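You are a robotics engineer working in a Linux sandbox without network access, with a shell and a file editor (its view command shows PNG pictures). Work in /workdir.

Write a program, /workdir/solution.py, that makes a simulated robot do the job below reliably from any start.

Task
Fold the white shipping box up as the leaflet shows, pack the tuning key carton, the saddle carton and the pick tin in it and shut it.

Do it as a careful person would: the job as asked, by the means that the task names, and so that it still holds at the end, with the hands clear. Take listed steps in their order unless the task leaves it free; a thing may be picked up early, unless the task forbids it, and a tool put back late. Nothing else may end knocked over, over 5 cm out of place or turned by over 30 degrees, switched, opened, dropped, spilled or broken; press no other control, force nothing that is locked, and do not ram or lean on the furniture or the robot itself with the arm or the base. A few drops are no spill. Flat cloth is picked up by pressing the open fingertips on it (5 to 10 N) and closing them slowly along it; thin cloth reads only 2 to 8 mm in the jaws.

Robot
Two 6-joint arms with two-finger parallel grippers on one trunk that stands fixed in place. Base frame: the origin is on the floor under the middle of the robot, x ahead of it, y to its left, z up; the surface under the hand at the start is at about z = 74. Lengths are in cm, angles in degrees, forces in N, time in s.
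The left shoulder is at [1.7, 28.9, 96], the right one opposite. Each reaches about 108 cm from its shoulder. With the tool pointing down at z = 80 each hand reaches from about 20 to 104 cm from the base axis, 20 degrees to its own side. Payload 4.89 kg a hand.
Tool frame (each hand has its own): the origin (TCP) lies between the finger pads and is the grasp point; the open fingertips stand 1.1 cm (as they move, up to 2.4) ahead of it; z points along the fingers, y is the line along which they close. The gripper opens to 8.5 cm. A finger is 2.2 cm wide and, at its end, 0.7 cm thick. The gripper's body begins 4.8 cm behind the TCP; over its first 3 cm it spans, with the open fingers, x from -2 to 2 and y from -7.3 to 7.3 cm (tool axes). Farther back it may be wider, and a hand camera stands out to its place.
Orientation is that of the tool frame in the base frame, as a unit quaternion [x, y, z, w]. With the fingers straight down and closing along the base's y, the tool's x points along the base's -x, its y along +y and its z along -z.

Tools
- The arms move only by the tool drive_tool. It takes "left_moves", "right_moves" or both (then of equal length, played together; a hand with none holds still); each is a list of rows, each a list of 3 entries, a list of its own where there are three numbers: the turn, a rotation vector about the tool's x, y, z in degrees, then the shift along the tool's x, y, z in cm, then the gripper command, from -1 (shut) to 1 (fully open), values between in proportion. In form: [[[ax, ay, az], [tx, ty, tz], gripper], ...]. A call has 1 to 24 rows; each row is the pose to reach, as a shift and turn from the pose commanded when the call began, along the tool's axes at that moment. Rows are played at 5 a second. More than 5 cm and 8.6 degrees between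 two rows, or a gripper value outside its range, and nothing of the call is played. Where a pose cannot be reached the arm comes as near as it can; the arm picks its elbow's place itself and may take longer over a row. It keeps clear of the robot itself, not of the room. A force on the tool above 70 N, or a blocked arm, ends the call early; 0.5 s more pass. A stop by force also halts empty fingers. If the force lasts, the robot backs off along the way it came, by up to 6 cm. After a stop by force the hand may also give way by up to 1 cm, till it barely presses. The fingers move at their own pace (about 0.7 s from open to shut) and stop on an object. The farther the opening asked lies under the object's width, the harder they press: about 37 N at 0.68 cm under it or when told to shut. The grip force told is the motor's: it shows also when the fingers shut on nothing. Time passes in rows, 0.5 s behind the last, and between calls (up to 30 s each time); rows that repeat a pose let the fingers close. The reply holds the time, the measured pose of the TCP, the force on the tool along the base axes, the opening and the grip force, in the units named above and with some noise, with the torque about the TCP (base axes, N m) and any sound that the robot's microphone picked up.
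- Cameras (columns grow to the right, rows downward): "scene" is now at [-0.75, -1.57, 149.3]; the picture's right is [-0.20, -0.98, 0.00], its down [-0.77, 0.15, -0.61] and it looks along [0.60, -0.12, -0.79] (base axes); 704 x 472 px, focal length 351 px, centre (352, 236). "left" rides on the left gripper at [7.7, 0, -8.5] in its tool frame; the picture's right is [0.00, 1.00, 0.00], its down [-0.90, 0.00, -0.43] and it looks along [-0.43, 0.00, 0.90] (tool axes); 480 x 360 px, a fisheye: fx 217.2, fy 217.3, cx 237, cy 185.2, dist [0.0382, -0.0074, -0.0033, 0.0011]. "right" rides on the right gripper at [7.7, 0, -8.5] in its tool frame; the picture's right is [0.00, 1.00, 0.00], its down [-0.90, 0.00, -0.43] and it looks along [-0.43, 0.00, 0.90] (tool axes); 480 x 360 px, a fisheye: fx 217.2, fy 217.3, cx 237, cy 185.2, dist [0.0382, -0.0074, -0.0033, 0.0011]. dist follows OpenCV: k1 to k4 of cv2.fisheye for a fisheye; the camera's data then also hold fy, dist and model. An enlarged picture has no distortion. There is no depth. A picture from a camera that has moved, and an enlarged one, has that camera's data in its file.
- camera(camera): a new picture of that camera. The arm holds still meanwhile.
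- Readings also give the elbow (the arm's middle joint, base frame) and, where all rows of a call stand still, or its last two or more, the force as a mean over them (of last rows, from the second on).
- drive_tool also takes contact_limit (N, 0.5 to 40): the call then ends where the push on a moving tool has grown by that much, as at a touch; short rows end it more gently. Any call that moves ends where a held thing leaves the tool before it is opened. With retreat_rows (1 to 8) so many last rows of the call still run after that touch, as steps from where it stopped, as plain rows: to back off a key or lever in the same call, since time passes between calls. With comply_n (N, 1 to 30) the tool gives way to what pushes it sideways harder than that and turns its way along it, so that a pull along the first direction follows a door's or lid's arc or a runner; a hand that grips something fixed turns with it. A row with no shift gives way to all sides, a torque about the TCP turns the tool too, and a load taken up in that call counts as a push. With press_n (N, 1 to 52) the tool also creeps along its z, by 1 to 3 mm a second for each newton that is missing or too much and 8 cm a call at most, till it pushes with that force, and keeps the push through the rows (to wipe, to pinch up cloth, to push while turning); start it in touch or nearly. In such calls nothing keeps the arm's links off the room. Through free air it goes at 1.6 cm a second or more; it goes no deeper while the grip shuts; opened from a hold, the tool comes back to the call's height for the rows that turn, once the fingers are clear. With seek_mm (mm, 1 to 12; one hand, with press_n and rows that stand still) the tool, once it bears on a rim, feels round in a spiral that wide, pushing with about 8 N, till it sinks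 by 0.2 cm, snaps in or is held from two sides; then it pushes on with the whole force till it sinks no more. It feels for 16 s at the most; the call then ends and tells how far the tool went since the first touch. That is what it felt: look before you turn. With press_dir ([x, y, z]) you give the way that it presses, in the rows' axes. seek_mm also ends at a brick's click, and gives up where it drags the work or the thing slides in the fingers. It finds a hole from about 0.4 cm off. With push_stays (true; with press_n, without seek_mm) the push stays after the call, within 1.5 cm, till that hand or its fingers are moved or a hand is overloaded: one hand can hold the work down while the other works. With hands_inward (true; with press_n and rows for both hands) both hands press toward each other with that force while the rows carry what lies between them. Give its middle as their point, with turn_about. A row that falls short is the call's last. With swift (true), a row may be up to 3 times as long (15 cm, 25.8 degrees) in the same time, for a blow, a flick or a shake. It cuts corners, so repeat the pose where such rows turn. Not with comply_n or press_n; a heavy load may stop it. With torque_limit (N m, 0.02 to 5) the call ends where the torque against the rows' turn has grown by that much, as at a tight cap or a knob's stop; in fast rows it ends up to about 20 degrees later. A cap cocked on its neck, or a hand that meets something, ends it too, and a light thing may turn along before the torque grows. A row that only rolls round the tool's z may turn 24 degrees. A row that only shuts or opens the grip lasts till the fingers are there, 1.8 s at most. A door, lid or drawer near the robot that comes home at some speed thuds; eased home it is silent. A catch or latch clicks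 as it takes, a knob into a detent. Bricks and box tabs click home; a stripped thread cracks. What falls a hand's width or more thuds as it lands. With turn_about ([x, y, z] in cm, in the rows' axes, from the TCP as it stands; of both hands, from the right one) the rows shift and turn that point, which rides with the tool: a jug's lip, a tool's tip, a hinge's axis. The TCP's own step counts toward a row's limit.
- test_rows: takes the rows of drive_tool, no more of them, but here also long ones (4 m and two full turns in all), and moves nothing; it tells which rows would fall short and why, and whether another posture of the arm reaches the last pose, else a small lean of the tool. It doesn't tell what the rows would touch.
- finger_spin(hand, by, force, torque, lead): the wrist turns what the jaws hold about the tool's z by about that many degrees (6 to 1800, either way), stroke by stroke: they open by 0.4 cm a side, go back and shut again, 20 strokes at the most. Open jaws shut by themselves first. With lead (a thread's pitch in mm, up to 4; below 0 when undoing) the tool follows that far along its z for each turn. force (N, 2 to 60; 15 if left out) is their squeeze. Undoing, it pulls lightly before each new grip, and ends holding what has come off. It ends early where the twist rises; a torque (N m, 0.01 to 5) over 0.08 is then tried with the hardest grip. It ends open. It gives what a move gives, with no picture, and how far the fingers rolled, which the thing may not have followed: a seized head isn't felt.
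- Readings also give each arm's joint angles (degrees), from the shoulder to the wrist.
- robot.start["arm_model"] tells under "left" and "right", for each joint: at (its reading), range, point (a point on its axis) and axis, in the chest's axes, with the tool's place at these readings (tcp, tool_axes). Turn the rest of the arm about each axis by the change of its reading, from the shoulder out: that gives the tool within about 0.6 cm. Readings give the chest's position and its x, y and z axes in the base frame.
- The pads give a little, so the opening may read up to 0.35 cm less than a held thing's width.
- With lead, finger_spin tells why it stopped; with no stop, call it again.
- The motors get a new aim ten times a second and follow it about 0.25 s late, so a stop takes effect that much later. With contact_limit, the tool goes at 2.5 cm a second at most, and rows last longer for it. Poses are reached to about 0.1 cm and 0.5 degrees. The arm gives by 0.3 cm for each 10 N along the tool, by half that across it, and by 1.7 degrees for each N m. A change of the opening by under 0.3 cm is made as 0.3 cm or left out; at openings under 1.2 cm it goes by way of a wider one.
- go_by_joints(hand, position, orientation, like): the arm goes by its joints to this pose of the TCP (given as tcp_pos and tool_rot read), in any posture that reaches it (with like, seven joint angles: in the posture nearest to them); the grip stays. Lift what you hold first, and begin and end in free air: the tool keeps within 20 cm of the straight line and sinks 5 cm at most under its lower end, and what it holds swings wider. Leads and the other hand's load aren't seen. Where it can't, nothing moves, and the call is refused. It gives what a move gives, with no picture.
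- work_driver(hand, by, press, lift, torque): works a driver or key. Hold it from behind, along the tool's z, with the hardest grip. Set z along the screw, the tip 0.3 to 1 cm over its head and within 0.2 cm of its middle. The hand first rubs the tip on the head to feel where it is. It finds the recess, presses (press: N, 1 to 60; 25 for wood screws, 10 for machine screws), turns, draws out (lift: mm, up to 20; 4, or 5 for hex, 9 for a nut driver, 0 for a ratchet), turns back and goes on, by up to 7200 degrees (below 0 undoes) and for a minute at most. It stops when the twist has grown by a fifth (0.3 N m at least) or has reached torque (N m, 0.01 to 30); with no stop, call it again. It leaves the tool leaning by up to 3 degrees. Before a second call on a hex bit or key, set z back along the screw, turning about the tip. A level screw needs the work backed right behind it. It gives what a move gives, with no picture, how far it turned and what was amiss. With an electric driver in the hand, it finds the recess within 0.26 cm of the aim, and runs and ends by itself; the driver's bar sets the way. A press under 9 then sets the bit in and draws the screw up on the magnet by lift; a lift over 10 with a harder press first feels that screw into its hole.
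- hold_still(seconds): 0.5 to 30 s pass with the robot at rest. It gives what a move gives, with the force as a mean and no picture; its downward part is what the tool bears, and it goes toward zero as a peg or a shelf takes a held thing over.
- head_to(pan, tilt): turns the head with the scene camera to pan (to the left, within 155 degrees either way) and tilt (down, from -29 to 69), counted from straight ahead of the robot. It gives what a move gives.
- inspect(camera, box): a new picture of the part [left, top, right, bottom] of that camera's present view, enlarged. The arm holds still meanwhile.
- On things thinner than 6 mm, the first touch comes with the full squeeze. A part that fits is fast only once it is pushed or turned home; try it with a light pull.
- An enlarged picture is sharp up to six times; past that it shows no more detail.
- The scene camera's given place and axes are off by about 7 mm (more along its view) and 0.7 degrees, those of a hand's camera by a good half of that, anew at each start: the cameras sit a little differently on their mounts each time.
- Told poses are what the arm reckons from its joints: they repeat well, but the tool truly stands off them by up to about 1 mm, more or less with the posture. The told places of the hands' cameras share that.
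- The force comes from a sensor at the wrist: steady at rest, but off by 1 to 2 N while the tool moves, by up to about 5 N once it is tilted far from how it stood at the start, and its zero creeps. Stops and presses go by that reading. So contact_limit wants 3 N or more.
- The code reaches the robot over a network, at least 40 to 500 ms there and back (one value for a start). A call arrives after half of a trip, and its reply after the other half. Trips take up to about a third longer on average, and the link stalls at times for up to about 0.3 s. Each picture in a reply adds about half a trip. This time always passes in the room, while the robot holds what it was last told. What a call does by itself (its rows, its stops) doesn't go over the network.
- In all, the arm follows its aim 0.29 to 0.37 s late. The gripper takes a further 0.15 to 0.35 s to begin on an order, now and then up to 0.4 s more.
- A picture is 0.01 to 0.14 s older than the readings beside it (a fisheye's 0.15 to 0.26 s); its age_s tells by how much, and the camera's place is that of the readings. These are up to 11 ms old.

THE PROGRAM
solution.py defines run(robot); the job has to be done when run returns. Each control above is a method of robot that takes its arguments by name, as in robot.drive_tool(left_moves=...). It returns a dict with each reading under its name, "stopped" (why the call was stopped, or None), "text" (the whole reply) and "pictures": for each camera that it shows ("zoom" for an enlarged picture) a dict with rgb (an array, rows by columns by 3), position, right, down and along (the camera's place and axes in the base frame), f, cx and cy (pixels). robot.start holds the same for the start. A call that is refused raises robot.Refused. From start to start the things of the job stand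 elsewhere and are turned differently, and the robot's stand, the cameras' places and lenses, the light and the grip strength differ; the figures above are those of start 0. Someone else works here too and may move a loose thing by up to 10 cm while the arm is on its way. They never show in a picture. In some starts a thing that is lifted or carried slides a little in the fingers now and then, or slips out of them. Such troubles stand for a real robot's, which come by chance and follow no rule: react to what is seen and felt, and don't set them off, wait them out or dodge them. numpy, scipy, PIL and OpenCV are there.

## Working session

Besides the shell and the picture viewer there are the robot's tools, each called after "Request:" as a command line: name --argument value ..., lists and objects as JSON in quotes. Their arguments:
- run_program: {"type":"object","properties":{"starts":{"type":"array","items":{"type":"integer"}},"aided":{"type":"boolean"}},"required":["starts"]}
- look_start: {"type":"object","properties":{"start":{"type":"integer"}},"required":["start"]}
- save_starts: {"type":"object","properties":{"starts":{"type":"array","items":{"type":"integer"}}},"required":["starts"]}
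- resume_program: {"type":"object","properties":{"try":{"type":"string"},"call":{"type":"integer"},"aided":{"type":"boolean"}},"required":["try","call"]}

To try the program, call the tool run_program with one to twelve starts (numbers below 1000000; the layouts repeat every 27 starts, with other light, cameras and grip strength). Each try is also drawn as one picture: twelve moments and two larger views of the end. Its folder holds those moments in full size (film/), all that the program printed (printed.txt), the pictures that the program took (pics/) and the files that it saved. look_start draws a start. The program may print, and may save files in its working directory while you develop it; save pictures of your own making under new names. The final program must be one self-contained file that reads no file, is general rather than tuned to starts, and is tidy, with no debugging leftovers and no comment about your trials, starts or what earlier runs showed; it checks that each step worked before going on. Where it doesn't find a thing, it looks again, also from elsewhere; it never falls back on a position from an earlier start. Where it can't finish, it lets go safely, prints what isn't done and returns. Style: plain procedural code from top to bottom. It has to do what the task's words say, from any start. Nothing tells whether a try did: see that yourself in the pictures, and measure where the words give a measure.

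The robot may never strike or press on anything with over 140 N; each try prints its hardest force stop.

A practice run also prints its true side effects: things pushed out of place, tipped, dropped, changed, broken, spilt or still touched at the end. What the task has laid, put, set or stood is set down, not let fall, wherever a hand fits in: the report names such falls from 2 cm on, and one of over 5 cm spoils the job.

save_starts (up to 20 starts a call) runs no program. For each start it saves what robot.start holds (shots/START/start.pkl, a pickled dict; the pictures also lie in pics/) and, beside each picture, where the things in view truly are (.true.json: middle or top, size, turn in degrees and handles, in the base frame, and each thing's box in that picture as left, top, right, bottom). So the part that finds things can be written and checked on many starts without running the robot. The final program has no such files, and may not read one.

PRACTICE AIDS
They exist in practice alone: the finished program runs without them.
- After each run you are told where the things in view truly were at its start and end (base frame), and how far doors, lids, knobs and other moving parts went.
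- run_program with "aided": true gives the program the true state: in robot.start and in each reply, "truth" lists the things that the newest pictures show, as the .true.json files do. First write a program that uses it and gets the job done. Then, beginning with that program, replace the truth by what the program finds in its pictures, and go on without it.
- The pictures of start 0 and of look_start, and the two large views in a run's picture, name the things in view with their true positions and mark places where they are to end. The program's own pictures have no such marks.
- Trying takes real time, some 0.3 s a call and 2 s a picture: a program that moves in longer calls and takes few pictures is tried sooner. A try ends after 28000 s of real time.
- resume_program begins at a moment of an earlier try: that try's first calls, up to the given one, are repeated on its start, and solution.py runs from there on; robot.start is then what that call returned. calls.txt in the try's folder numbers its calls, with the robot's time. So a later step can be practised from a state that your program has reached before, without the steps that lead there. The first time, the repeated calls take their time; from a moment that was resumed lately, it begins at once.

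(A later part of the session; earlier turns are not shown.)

View /tmp/a.png

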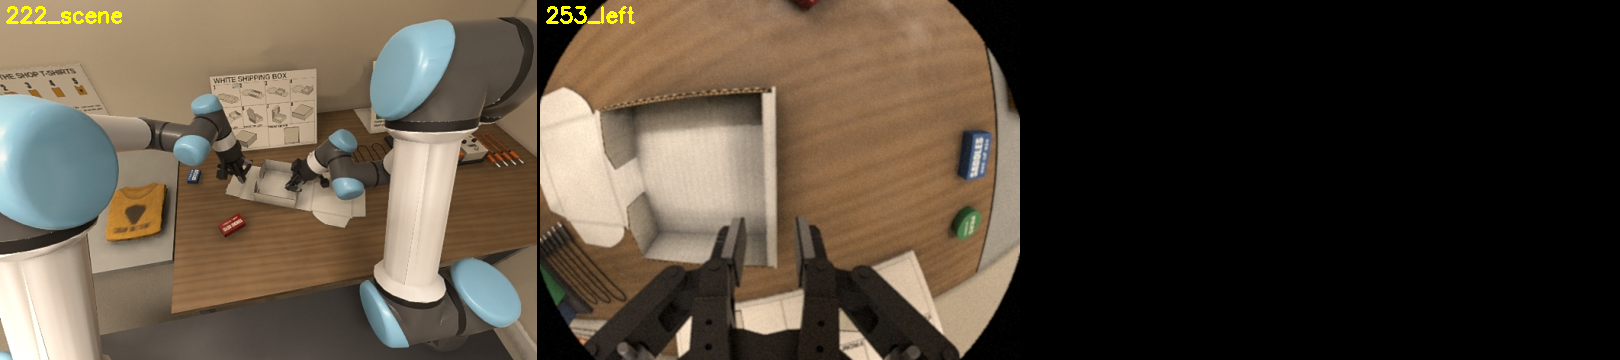

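```bash
cd /workdir && wc -l dev/*.py && ls runs | tail -20
```

```text
   87 dev/dry.py
   28 dev/dry2.py
   10 dev/e.py
   57 dev/hook.py
  110 dev/lib.py
   83 dev/p1_base.py
  144 dev/p2_move.py
  234 dev/p3_vision.py
  126 dev/p4_plan.py
  339 dev/p5_fold.py
  248 dev/p6_pack.py
   53 dev/p7_run.py
  220 dev/steps.py
  220 dev/steps_033.py
    9 dev/tile.py
   20 dev/util.py
 1988 total
024_start11
025_start11
026_start11
027_start11
028_start11
029_start11
030_start11
031_start11
032_start11
033_start11
034_start2
035_start1
035_start20
036_start1
037_start1
037_start6
037_start8
038_start1
038_start20
038_start8
```

```bash
cd /workdir && cat dev/p1_base.py dev/p2_move.py
```

```text
"""Fold the white shipping box, pack the two cartons and the tin, and shut it.

Lengths are in cm and angles in degrees. The box frame has its origin on the
table under the middle of the box floor, with u across the box, v toward the
lid and z up. The place of a thing on the table is (x, y, yaw). A hand pose is
(TCP position, rotation matrix, jaw opening) in the base frame.
"""
import cv2
import numpy as np
from scipy.ndimage import distance_transform_edt, map_coordinates
from scipy.optimize import least_squares
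from scipy.spatial.transform import Rotation

TABLE = 74.0
CARD = 0.3
U, V, UP = np.eye(3)
HANDS = ("left", "right")
SHOULDER = {"left": (1.7, 28.9), "right": (1.7, -28.9)}
PARKED = {"left": (45, 42, 100), "right": (42, -64, 100)}

# What is known so far: the last reply, the commanded poses, the cameras'
# corrections, the place of the box and the map of the table.
S = {}


class Trouble(Exception):
    """A step did not work."""


# ---------------------------------------------------------------- geometry

def vec(*values):
    return np.array(values, float)


def sin(angle):
    return np.sin(np.radians(angle))


def cos(angle):
    return np.cos(np.radians(angle))


def turn_about(axis, angle):
    return Rotation.from_rotvec(axis * np.radians(angle)).as_matrix()


def angle_between(first, second):
    return np.degrees(Rotation.from_matrix(first.T @ second).magnitude())


def wrapped(angle, period=360):
    return (angle + period / 2) % period - period / 2


def placed(points, place):
    """Base-frame position of points of a thing; place may be an array of places."""
    place = np.asarray(place, float)
    shape = place.shape[:-1] + (1,) * (points.ndim - 1)
    x, y, yaw = (place[..., i].reshape(shape) for i in range(3))
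    u, v, z = np.moveaxis(points, -1, 0)
    return np.stack(np.broadcast_arrays(x + u * cos(yaw) - v * sin(yaw),
                                        y + u * sin(yaw) + v * cos(yaw), TABLE + z), -1)


def box_axes():
    return turn_about(UP, S["box"][2])


def in_box(point):
    return box_axes().T @ (point - placed(np.zeros(3), S["box"]))


def apart(first, second):
    """How far two places of the box differ, as the mean gap of its two ends."""
    ends = vec((0, -16, 0), (0, 26, 0))
    return np.linalg.norm(placed(ends, first) - placed(ends, second), axis=-1).mean(-1)


def place_grid(xs, ys, yaws):
    return np.stack(np.meshgrid(xs, ys, yaws, indexing="ij"), -1).reshape(-1, 3)


# ---------------------------------------------------------------- moving the hands

FINGERTIP = vec(*[(sx * x, sy * y, z) for x, y, z in ((0.8, 0.3, 0), (1.1, 0.3, -0.3), (0.65, 0.72, -0.6))
                  for sx in (-1, 1) for sy in (-1, 1)])


def reading(hand, name):
    return np.array(S["reply"][f"{hand}_{name}"], float)


def measured(hand):
    return reading(hand, "tcp_pos"), Rotation.from_quat(reading(hand, "tool_rot")).as_matrix()


def resync(hand):
    S[hand] = (*measured(hand), S[hand][2])


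def wait(seconds):
    S["reply"] = S["robot"].hold_still(seconds=seconds)


def split_rows(paths, step, turn):
    """Cut the hands' paths into rows of at most step cm and turn degrees, played together."""
    rows, last = [], {hand: S[hand] for hand in paths}
    for poses in zip(*paths.values()):
        goal = dict(zip(paths, poses))
        count = int(np.ceil(max(max(np.linalg.norm(goal[hand][0] - last[hand][0]) / step,
                                    angle_between(last[hand][1], goal[hand][1]) / turn, 0.5)
                                for hand in paths) - 1e-6))
        for share in np.arange(1, count + 1) / count:
            rows.append({})
            for hand in paths:
                (p0, r0, w0), (p1, r1, w1) = last[hand], goal[hand]
                part = Rotation.from_rotvec(share * Rotation.from_matrix(r0.T @ r1).as_rotvec())
                rows[-1][hand] = (p0 + share * (p1 - p0), r0 @ part.as_matrix(), w0 + share * (w1 - w0))
        last = goal
    return rows


def tool_row(start, pose):
    turn = Rotation.from_matrix(start[1].T @ pose[1]).as_rotvec(degrees=True)
    return [turn.tolist(), (start[1].T @ (pose[0] - start[0])).tolist(),
            float(np.clip(pose[2] / 4.25 - 1, -1, 1))]


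def move(paths, step=4.0, turn=8.0, **options):
    """Drive hands through lists of poses. Gives False if a touch or a lost grip ended it early."""
    rows = split_rows(paths, step, turn)
    while rows:
        count = 0
        while count < min(24, len(rows)) and all(angle_between(S[hand][1], pose[1]) < 160
                                                 for hand, pose in rows[count].items()):
            count += 1
        part, rows = rows[:count], rows[count:]
        moves = {f"{hand}_moves": [tool_row(S[hand], row[hand]) for row in part] for hand in paths}
        S["reply"] = S["robot"].drive_tool(**moves, **options)
        S.update(part[-1])
        stopped = S["reply"]["stopped"]
        for hand in paths:
            position, rotation = measured(hand)
            miss = max(np.linalg.norm(position - S[hand][0]), angle_between(rotation, S[hand][1]) / 5)
            loaded = np.linalg.norm(reading(hand, "contact_force")) > 7
            short = f"{hand} hand out of reach" in S["reply"]["text"]
            if stopped or short or "press_n" in options or (miss > 0.3 and not loaded):
                resync(hand)
            if miss > 2.5 and not stopped and "press_n" not in options:
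                raise Trouble(f"the {hand} hand cannot get to where it is needed")
        if stopped and "held thing" not in stopped and "contact_limit" not in options:
            raise Trouble(stopped)
        if stopped:
            return False
    return True


def go(hand, *poses, **options):
    return move({hand: poses}, **options)


def shifted(hand, shift, width=None):
    position, rotation, opening = S[hand]
    return position + shift, rotation, opening if width is None else width


def rise(hand, height):
    """Lift the hand straight up until its TCP is at least this high over the table."""
    if S[hand][0][2] < TABLE + height - 0.3:
        go(hand, shifted(hand, UP * (TABLE + height - S[hand][0][2])))


def pointing_down(yaw):
    """Fingers down; at yaw 0 they close along y and the camera is on the robot's side."""
    return turn_about(UP, yaw) @ np.diag([-1.0, 1, -1])


def park(hand):
    rise(hand, 22)
    go(hand, (vec(*PARKED[hand]), pointing_down(0), S[hand][2]))


def tip_length(width):
    """How far the fingertips stand ahead of the TCP at this opening."""
    return np.sqrt(5.75 ** 2 - (width / 2 - 0.57) ** 2) - 3.3


def tip_reach(rotation, direction):
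    """How far the shut fingertips stand out from their middle in this direction."""
    return np.max(FINGERTIP @ rotation.T @ direction)


def lean(toward, angle, camera):
    """Tool axes in the box frame: leaning from upright toward a side, the camera on another."""
    z = -toward * sin(angle) - UP * cos(angle)
    x = camera - z * (camera @ z)
    x = x / np.linalg.norm(x)
    return np.column_stack([x, np.cross(z, x), z])


def at(point, rotation, width=0.0, finger=0):
    """The pose with the fingertips' middle, or the pad of finger +1 or -1, at a box-frame point."""
    rotation = box_axes() @ rotation
    tip = vec(0, finger * width / 2, tip_length(width))
    return placed(vec(*point), S["box"]) - rotation @ tip, rotation, width


def tip_now(hand, finger=0):
    position, rotation = measured(hand)
    width = S[hand][2]
    return in_box(position + rotation @ vec(0, finger * width / 2, tip_length(width)))


def press(hand, force, direction=-UP, rows=4, **options):
    """Push along a box-frame direction from where the hand is."""
    direction = S[hand][1].T @ box_axes() @ direction
    go(hand, *[S[hand]] * rows, press_n=force, press_dir=direction.tolist(), **options)


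def lift_off(hand, height):
    """End a push by lifting the hand."""
    resync(hand)
    go(hand, *[shifted(hand, height * UP)] * 2, step=2)
    resync(hand)
```

```bash
cd /workdir && cat dev/p3_vision.py dev/p4_plan.py
```

```text
# ---------------------------------------------------------------- seeing the card

def outline(*lines, z=CARD, spacing=0.5):
    """Samples of card edges, given for u > 0 and mirrored.

    Each sample is three points: on the edge, 1 mm along it and 1 mm outside.
    """
    samples = []
    for line in lines:
        for start, end in zip(line, line[1:]):
            start, end = vec(*start, z), vec(*end, z)
            length = np.linalg.norm(end - start)
            along = (end - start) / length
            for s in np.linspace(0.35, length - 0.35, max(1, int(length / spacing))):
                point = start + s * along
                samples.append([point, point + 0.1 * along, point + 0.1 * np.cross(along, UP)])
    return np.concatenate([samples, np.multiply(samples, (-1, 1, 1))])


FRONT = outline([(0, -18.7), (2.7, -18.7)], [(2.7, -19), (6.3, -19)],
                [(6.3, -18.7), (7.65, -18.7), (7.85, -13.6)])
SIDES = outline([(8.45, -13.33), (12.3, -13.33), (13.28, -11.2), (13.28, -7.3)],
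                [(13.45, -7.3), (13.45, 7.3)],
                [(13.28, 7.3), (13.28, 11.2), (12.3, 13.33), (8.45, 13.33)])
WINGS = outline([(8.7, 13.8), (9.4, 14.2), (10.15, 15), (11, 16.2), (12.2, 18.55),
                 (12.2, 24.9), (7.7, 26.6)])
FLAP = outline([(7.2, 27.25), (6.1, 31.72), (0, 31.72)])
LID = np.concatenate([WINGS, FLAP])
ENDS = np.concatenate([FRONT, LID])
BLANK = np.concatenate([ENDS, SIDES])


def corrected(picture, fix):
    """The picture with its camera shifted by fix[:3] and turned by fix[3:], in its own axes."""
    axes = np.column_stack([picture["right"], picture["down"], picture["along"]])
    right, down, along = (axes @ Rotation.from_rotvec(fix[3:], degrees=True).as_matrix()).T
    return dict(picture, position=picture["position"] + axes @ fix[:3],
                right=right, down=down, along=along)


def take(camera):
    picture = S["robot"].camera(camera=camera)["pictures"][camera]
    picture = dict(picture, camera=camera, rgb=picture["rgb"].astype(np.float32) + 1)
    return corrected(picture, S["fix"][camera])


def project(picture, points):
    """Pixel (column, row) of base-frame points."""
    ray = points - picture["position"]
    x, y, z = ray @ picture["right"], ray @ picture["down"], ray @ picture["along"]
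    if picture.get("model") == "fisheye":
        radius = np.hypot(x, y) + 1e-9
        angle = np.minimum(np.arctan2(radius, z), 1.5)
        scale = angle * np.polyval([*picture["dist"][::-1], 1], angle ** 2) / radius
    else:
        scale = 1 / np.maximum(z, 0.1)
    return np.stack([picture["cx"] - 0.5 + picture["f"] * scale * x,
                     picture["cy"] - 0.5 + picture.get("fy", picture["f"]) * scale * y], -1)


def channel(picture, index, pixels):
    return map_coordinates(picture["rgb"][..., index], [pixels[..., 1], pixels[..., 0]],
                           order=1, cval=1.0)


def card_on_wood(picture, inner, outer):
    """0..1: how clearly the inner pixels show white card and the outer ones wood."""
    red_in, blue_in, red_out, blue_out = (channel(picture, i, pixels)
                                          for pixels in (inner, outer) for i in (0, 2))
    brighter = np.log(blue_in / blue_out) / 0.5
    warmer = np.log(red_out / blue_out * blue_in / red_in) / 0.4
    plausible = (blue_out > 15) & (red_in > 0.85 * blue_in) & (red_in < 1.5 * blue_in)
    return np.clip(np.minimum(brighter, warmer), 0, 1) * plausible


def edge_score(picture, edges, gap):
    """How well outlines, one per candidate, match the picture to within gap."""
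    point, outward = edges[..., 0, :], 10 * gap * (edges[..., 2, :] - edges[..., 0, :])
    return card_on_wood(picture, project(picture, point - outward),
                        project(picture, point + outward)).sum(-1)


def find_edges(picture, pixels, span):
    """Look up to span cm to either side of projected edge samples for the real edge.

    Gives which were found, where, and the picture normals in cm per pixel.
    """
    point, along, outward = pixels[:, 0], pixels[:, 1] - pixels[:, 0], pixels[:, 2] - pixels[:, 0]
    normal = along[:, ::-1] * (1, -1) / (np.linalg.norm(along, axis=1, keepdims=True) + 1e-9)
    scale = 10 * (normal * outward).sum(1)
    normal, scale = normal * np.sign(scale)[:, None], np.abs(scale) + 1e-9
    steps = np.arange(-27, 27.1, 0.5)
    line = point[:, None] + steps[:, None] * normal[:, None]
    blue = channel(picture, 2, line)
    usable = card_on_wood(picture, line[:, :-10], line[:, 10:]) > 0.6
    usable &= np.abs(steps[5:-5]) <= np.maximum(span * scale, 1.5)[:, None]
    best = ((blue[:, 4:-6] - blue[:, 6:-4]) * usable).argmax(1)
    rows = np.arange(len(best))
    window = blue[rows[:, None], best[:, None] + np.arange(11)]
    level = (window - window[:, -1:]) / (window[:, :1] - window[:, -1:] + 1e-6)
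    offset = steps[best] + 0.5 * (np.clip(level, 0, 1).sum(1) - 0.5)
    found = usable[rows, best] & (scale > 1.5)
    return found, (point + offset[:, None] * normal)[found], (normal / scale[:, None])[found]


def fit_edges(model, guess, pictures, spans, pull=0.002):
    """Refine the parameters of model(parameters, picture), which gives projected edges.

    pull draws each parameter toward its guess. Gives the parameters and the
    Jacobian of the edge samples that match them.
    """
    best = guess = np.asarray(guess, float)
    pull = pull * np.ones(len(guess))
    for span in spans:
        seen = [find_edges(picture, model(best, picture), span) for picture in pictures]

        def misses(values):
            return np.concatenate([((model(values, picture)[found, 0] - pixels) * normals).sum(1)
                                   for picture, (found, pixels, normals) in zip(pictures, seen)])

        for _ in range(4):
            miss = misses(best)
            jacobian = np.column_stack([misses(best + nudge) - miss for nudge in 0.01 * np.eye(len(best))]) / 0.01
            weighted = jacobian.T / (1 + (6 * miss / span) ** 2)
            best = best - np.linalg.solve(weighted @ jacobian + np.diag(pull),
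                                          weighted @ miss + pull * (best - guess))
    return best, jacobian[np.abs(miss) < 0.12]


def search_box(edges, pictures, centre, radius, turn):
    """The place near centre at which the outline edges(picture) matches best."""
    for step, turn_step in ((2, 6), (0.6, 1.5)):
        offsets = np.arange(-radius, radius + 0.01, step)
        places = centre + place_grid(offsets, offsets, np.arange(-turn, turn + 0.01, turn_step))
        score = np.zeros(len(places))
        for picture in pictures:
            samples = edges(picture)
            samples = samples[::max(1, len(samples) // 40)]
            score += np.concatenate([edge_score(picture, placed(samples, part), 0.3 + 0.6 * step)
                                     for part in np.array_split(places, 20)])
        centre, radius, turn = places[score.argmax()], 1.5 * step, 1.5 * turn_step
    return centre


def fit_box(edges, pictures, guess):
    """The place of the box and how many edge samples pin down its least certain direction."""
    def model(place, picture):
        return project(picture, placed(edges(picture), place))

    place, jacobian = fit_edges(model, guess, pictures, (1.5, 0.6, 0.3))
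    jacobian = jacobian * (1, 1, 5)
    return place, np.linalg.eigvalsh(jacobian.T @ jacobian)[0]


def lying(edges):
    """The outline of parts that lie flat, which is the same from every viewpoint."""
    return lambda picture: edges


def tray(picture):
    """The outline of the folded walls: the foot of those seen from outside, else the top."""
    camera = in_box(picture["position"])
    walls = np.concatenate([outline([(8.3, -7.3), (8.3, 7.3)], z=5.45), outline([(0, -7.8), (7.8, -7.8)], z=5.6)])
    outside = ((camera - walls[:, 0]) * (walls[:, 2] - walls[:, 0])).sum(1) > 0
    walls[outside, :, 2] = 0.05
    return walls


def track(edges, *cameras):
    """Update the place of the box from new pictures and give how far it had moved."""
    wait(0.5)
    for cameras in (cameras, HANDS + ("scene",)):
        pictures = [take(camera) for camera in cameras]
        place, support = fit_box(edges, pictures, S["box"])
        other, other_support = fit_box(edges, pictures, search_box(edges, pictures, S["box"], 12, 30))
        if other_support > 1.5 * support:
            place, support = other, other_support
        if support > 8:
            moved, S["box"] = apart(place, S["box"]), place
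            return moved
    raise Trouble("the box is not to be seen")


def approach(hand, point, rotation, width, edges, *cameras):
    """Go to a pose over the box, again if the box turns out to have moved meanwhile."""
    for _ in range(4):
        go(hand, at(point, rotation, width))
        if track(edges, hand, *cameras) < 1.5:
            return
    raise Trouble("the box does not stay in its place")


def find_blank():
    """Search the whole table for the flat blank, turning the head if it is not in view."""
    for pan, tilt in ((-10, 50), (-30, 55), (15, 55)):
        S["reply"] = S["robot"].head_to(pan=pan, tilt=tilt)
        pictures = [take("scene")]
        rough = search_box(lying(BLANK), pictures, vec(60, -15, 180), 34, 180)
        S["box"], support = fit_box(lying(BLANK), pictures, rough)
        if support > 20:
            return
    raise Trouble("the flat box is not to be seen")


def calibrate_cameras():
    """Learn how each camera really sits from several views of the blank."""
    cameras = HANDS + ("scene",)
    for _ in range(3):
        S["fix"] = {camera: np.zeros(6) for camera in cameras}
        find_blank()
        pictures = [take("scene")]
        for hand, side in zip(HANDS, (1, -1)):
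            middle = np.clip(placed(5 * V, S["box"]), (50, -15 + 8 * side, 0), (58, -5 + 5 * side, TABLE))
            for x, y, z, yaw in ((0, 14, 24, 0), (-4, -12, 24, 0), (0, -4, 20, -75), (0, 4, 20, 75)):
                go(hand, (middle + (x, side * y, z), pointing_down(side * yaw), 8.5))
                wait(0.5)
                pictures.append(take(hand))
            park(hand)
        pictures.append(take("scene"))

        def model(values, picture):
            fix = values[3:].reshape(3, 6)[cameras.index(picture["camera"])]
            return project(corrected(picture, fix), placed(BLANK, values[:3]))

        first, last = (fit_box(lying(BLANK), [pictures[i]], S["box"])[0] for i in (0, -1))
        start = fit_box(lying(BLANK), pictures[1:-1], search_box(lying(BLANK), pictures[1:-1], last, 4, 6))[0]
        values, matched = fit_edges(model, np.r_[start, np.zeros(18)], pictures[1:], (2.5, 1.2, 0.6, 0.3),
                                    np.repeat([0.001, 0.1], [3, 18]))
        if apart(first, last) < 0.3 and len(matched) > 2 * len(BLANK):
            S["box"], S["fix"] = values[:3], dict(zip(cameras, values[3:].reshape(3, 6)))
            return
    raise Trouble("the cameras do not agree on where the box is")


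# ---------------------------------------------------------------- room on the table

MAP_CORNER, MAP_CELL, MAP_SHAPE = vec(5, -100), 0.5, (220, 320)
RIM = BLANK[::4, 0]
DRAG_POINTS = vec(-16, 3, 22, 29.5)


def map_cells(points):
    return np.round((points[..., :2] - MAP_CORNER) / MAP_CELL).astype(np.int32)


def map_table(picture):
    """Note how far each spot is from anything that is not bare wood, and from the table's edge."""
    xy = MAP_CORNER + MAP_CELL * np.moveaxis(np.indices(MAP_SHAPE), 0, -1)
    pixels = project(picture, np.dstack([xy, np.full(MAP_SHAPE, TABLE)]))
    red, green, blue = (np.log(channel(picture, i, pixels)) for i in range(3))
    colour = np.dstack([(red - blue) / 0.2, (red - green) / 0.12, red / 0.45])
    blank = np.zeros(MAP_SHAPE, np.uint8)
    for part in (BLANK[BLANK[:, 0, 1] < 0], SIDES, WINGS, FLAP):
        cv2.fillConvexPoly(blank, cv2.convexHull(map_cells(placed(part[:, 0], S["box"]))[:, ::-1]), 1)
    from_blank = distance_transform_edt(1 - blank) * MAP_CELL
    wood = np.median(colour[(from_blank > 2) & (from_blank < 8)], axis=0)
    bare = (np.abs(colour - wood).max(-1) < 1) | (from_blank < 1.6)
    _, labels = cv2.connectedComponents(cv2.morphologyEx(bare.astype(np.uint8), cv2.MORPH_OPEN,
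                                                         np.ones((7, 7), np.uint8)))
    bare = labels == np.median(labels[blank > 0])
    table = np.zeros(MAP_SHAPE, np.uint8)
    cv2.fillConvexPoly(table, cv2.convexHull(np.argwhere(bare & (from_blank > 4))[:, ::-1]), 1)
    near_edge = (np.cumsum(table, axis=0) < 8) & table.any(axis=0)
    S["clear"] = distance_transform_edt(bare | near_edge) * MAP_CELL
    S["on table"] = distance_transform_edt(table) * MAP_CELL


def room(kind, points):
    cells = np.clip(map_cells(points), 0, np.subtract(MAP_SHAPE, 1))
    return S[kind][cells[..., 0], cells[..., 1]]


def work_margin(places):
    """How much room and reach is to spare for folding with the box at these places."""
    fingers = vec((16.5, 1.5, 0), (16.5, -1.5, 0), (-16.5, 0, 0), (-20, 2, 0), (-20, -2, 0),
                  (2, -22, 0), (-2, -22, 0), (2, -25, 0), (-2, -25, 0), (2, 30, 0), (-2, 30, 0))
    x, y, yaw = np.moveaxis(places, -1, 0)
    return np.min([room("clear", placed(np.concatenate([RIM, fingers]), places)).min(-1) - 1,
                   room("on table", placed(fingers, places)).min(-1) - 2,
                   x - np.interp(y, [-27, -10], [54, 46]), 63 - x, y + 28, -y,
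                   (16 - np.abs(wrapped(yaw - 166))) / 2], axis=0)


def best_work_place():
    places = place_grid(np.arange(46, 63.0), np.arange(-27, 0.0), np.arange(152, 181.0, 2))
    return places[np.argmax(np.minimum(work_margin(places), 3) - 0.03 * apart(places, S["box"]))]


def dragged(places, v, shift):
    """Where the blank comes to lie when its point (0, v) is pulled by a short shift."""
    x, y, yaw = np.moveaxis(places, -1, 0)
    dx, dy = np.moveaxis(shift, -1, 0)
    arm = v - 5
    new_yaw = yaw - np.degrees(arm * (sin(yaw) * dy + cos(yaw) * dx) / (arm ** 2 + 400))
    return np.stack([x + dx + v * (sin(new_yaw) - sin(yaw)),
                     y + dy - v * (cos(new_yaw) - cos(yaw)), new_yaw], -1)


def plan_drag(goal):
    """The first of the straight drags that best bring the blank to goal: (v, shift)."""
    v = np.repeat(DRAG_POINTS, 24)
    heading = np.tile(np.arange(0, 360, 15), len(DRAG_POINTS))
    stride = 1.25 * np.stack([cos(heading), sin(heading)], -1)
    starts, costs, firsts = S["box"][None], np.zeros(1), None
    best_total, best = np.inf, None
    for _ in range(5):
        places, cost, ends = starts[:, None], costs[:, None] + 1.0, []
        for count in range(1, 25):
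            places = dragged(places, v, stride)
            finger = places[..., :2] + v[:, None] * np.stack([-sin(places[..., 2]),
                                                              cos(places[..., 2])], -1)
            span = np.array([np.linalg.norm(finger - SHOULDER[hand], axis=-1) for hand in HANDS])
            unsafe = (span.min(0) < 38) | (span.min(0) > 84) | (room("on table", finger) < 3)
            crowding = np.maximum(2.5 - room("clear", placed(RIM, places)).min(-1), 0)
            overhang = np.maximum(10 - room("on table", placed(vec(0, 5, 0), places)), 0)
            cost = cost + 0.02 + 0.5 * crowding ** 2 + overhang + 100 * unsafe
            first = np.column_stack([v, count * stride])[None] if firsts is None else firsts[:, None]
            ends.append(np.dstack([places, cost, np.broadcast_to(first, places.shape)]))
        ends = np.reshape(ends, (-1, 7))
        total = ends[:, 3] + 1.5 * apart(ends[:, :3], goal)
        ends, lowest = ends[np.argsort(total)[:5000]], total.min()
        if lowest < best_total:
            best_total, best = lowest, ends[0, 4:]
        _, distinct = np.unique(np.round(ends[:, :3] / (3, 3, 8)), axis=0, return_index=True)
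        ends = ends[np.sort(distinct)[:30]]
        starts, costs, firsts = ends[:, :3], ends[:, 3], ends[:, 4:]
    return best[0], best[1:]


def drag_blank():
    """Drag the blank with a fingertip until both hands have room and reach to fold it."""
    for _ in range(14):
        goal = best_work_place()
        if work_margin(S["box"]) > min(1, work_margin(goal) - 0.8):
            break
        v, shift = plan_drag(goal)
        start = placed(vec(0, v, 0), S["box"])[:2]
        spans = {hand: np.linalg.norm([start, start + shift] - vec(*SHOULDER[hand]), axis=1) for hand in HANDS}
        hand, other = sorted(HANDS, key=lambda name: np.abs(spans[name] - 55).max())
        if np.linalg.norm(S[other][0] - PARKED[other]) > 2:
            park(other)
        rotation = box_axes().T @ pointing_down(0)
        go(hand, at((0, v, 18), rotation))
        if track(lying(BLANK), hand) > 1.5:
            continue
        end = S["box"]
        for _ in range(10):
            end = dragged(end, v, shift / 10)
        go(hand, at((0, v, 3), rotation))
        go(hand, at((0, v, CARD + 0.3), rotation), step=1.5)
        press(hand, 6)
        go(hand, (S[hand][0] + np.r_[shift / 0.85, 0], pointing_down(end[2] - S["box"][2]), 0),
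           step=1.5, press_n=6)
        lift_off(hand, 18)
        S["box"] = end
        track(lying(BLANK), hand, "scene")
    if work_margin(S["box"]) < -1.5:
        raise Trouble("there is no room to fold the box")
```

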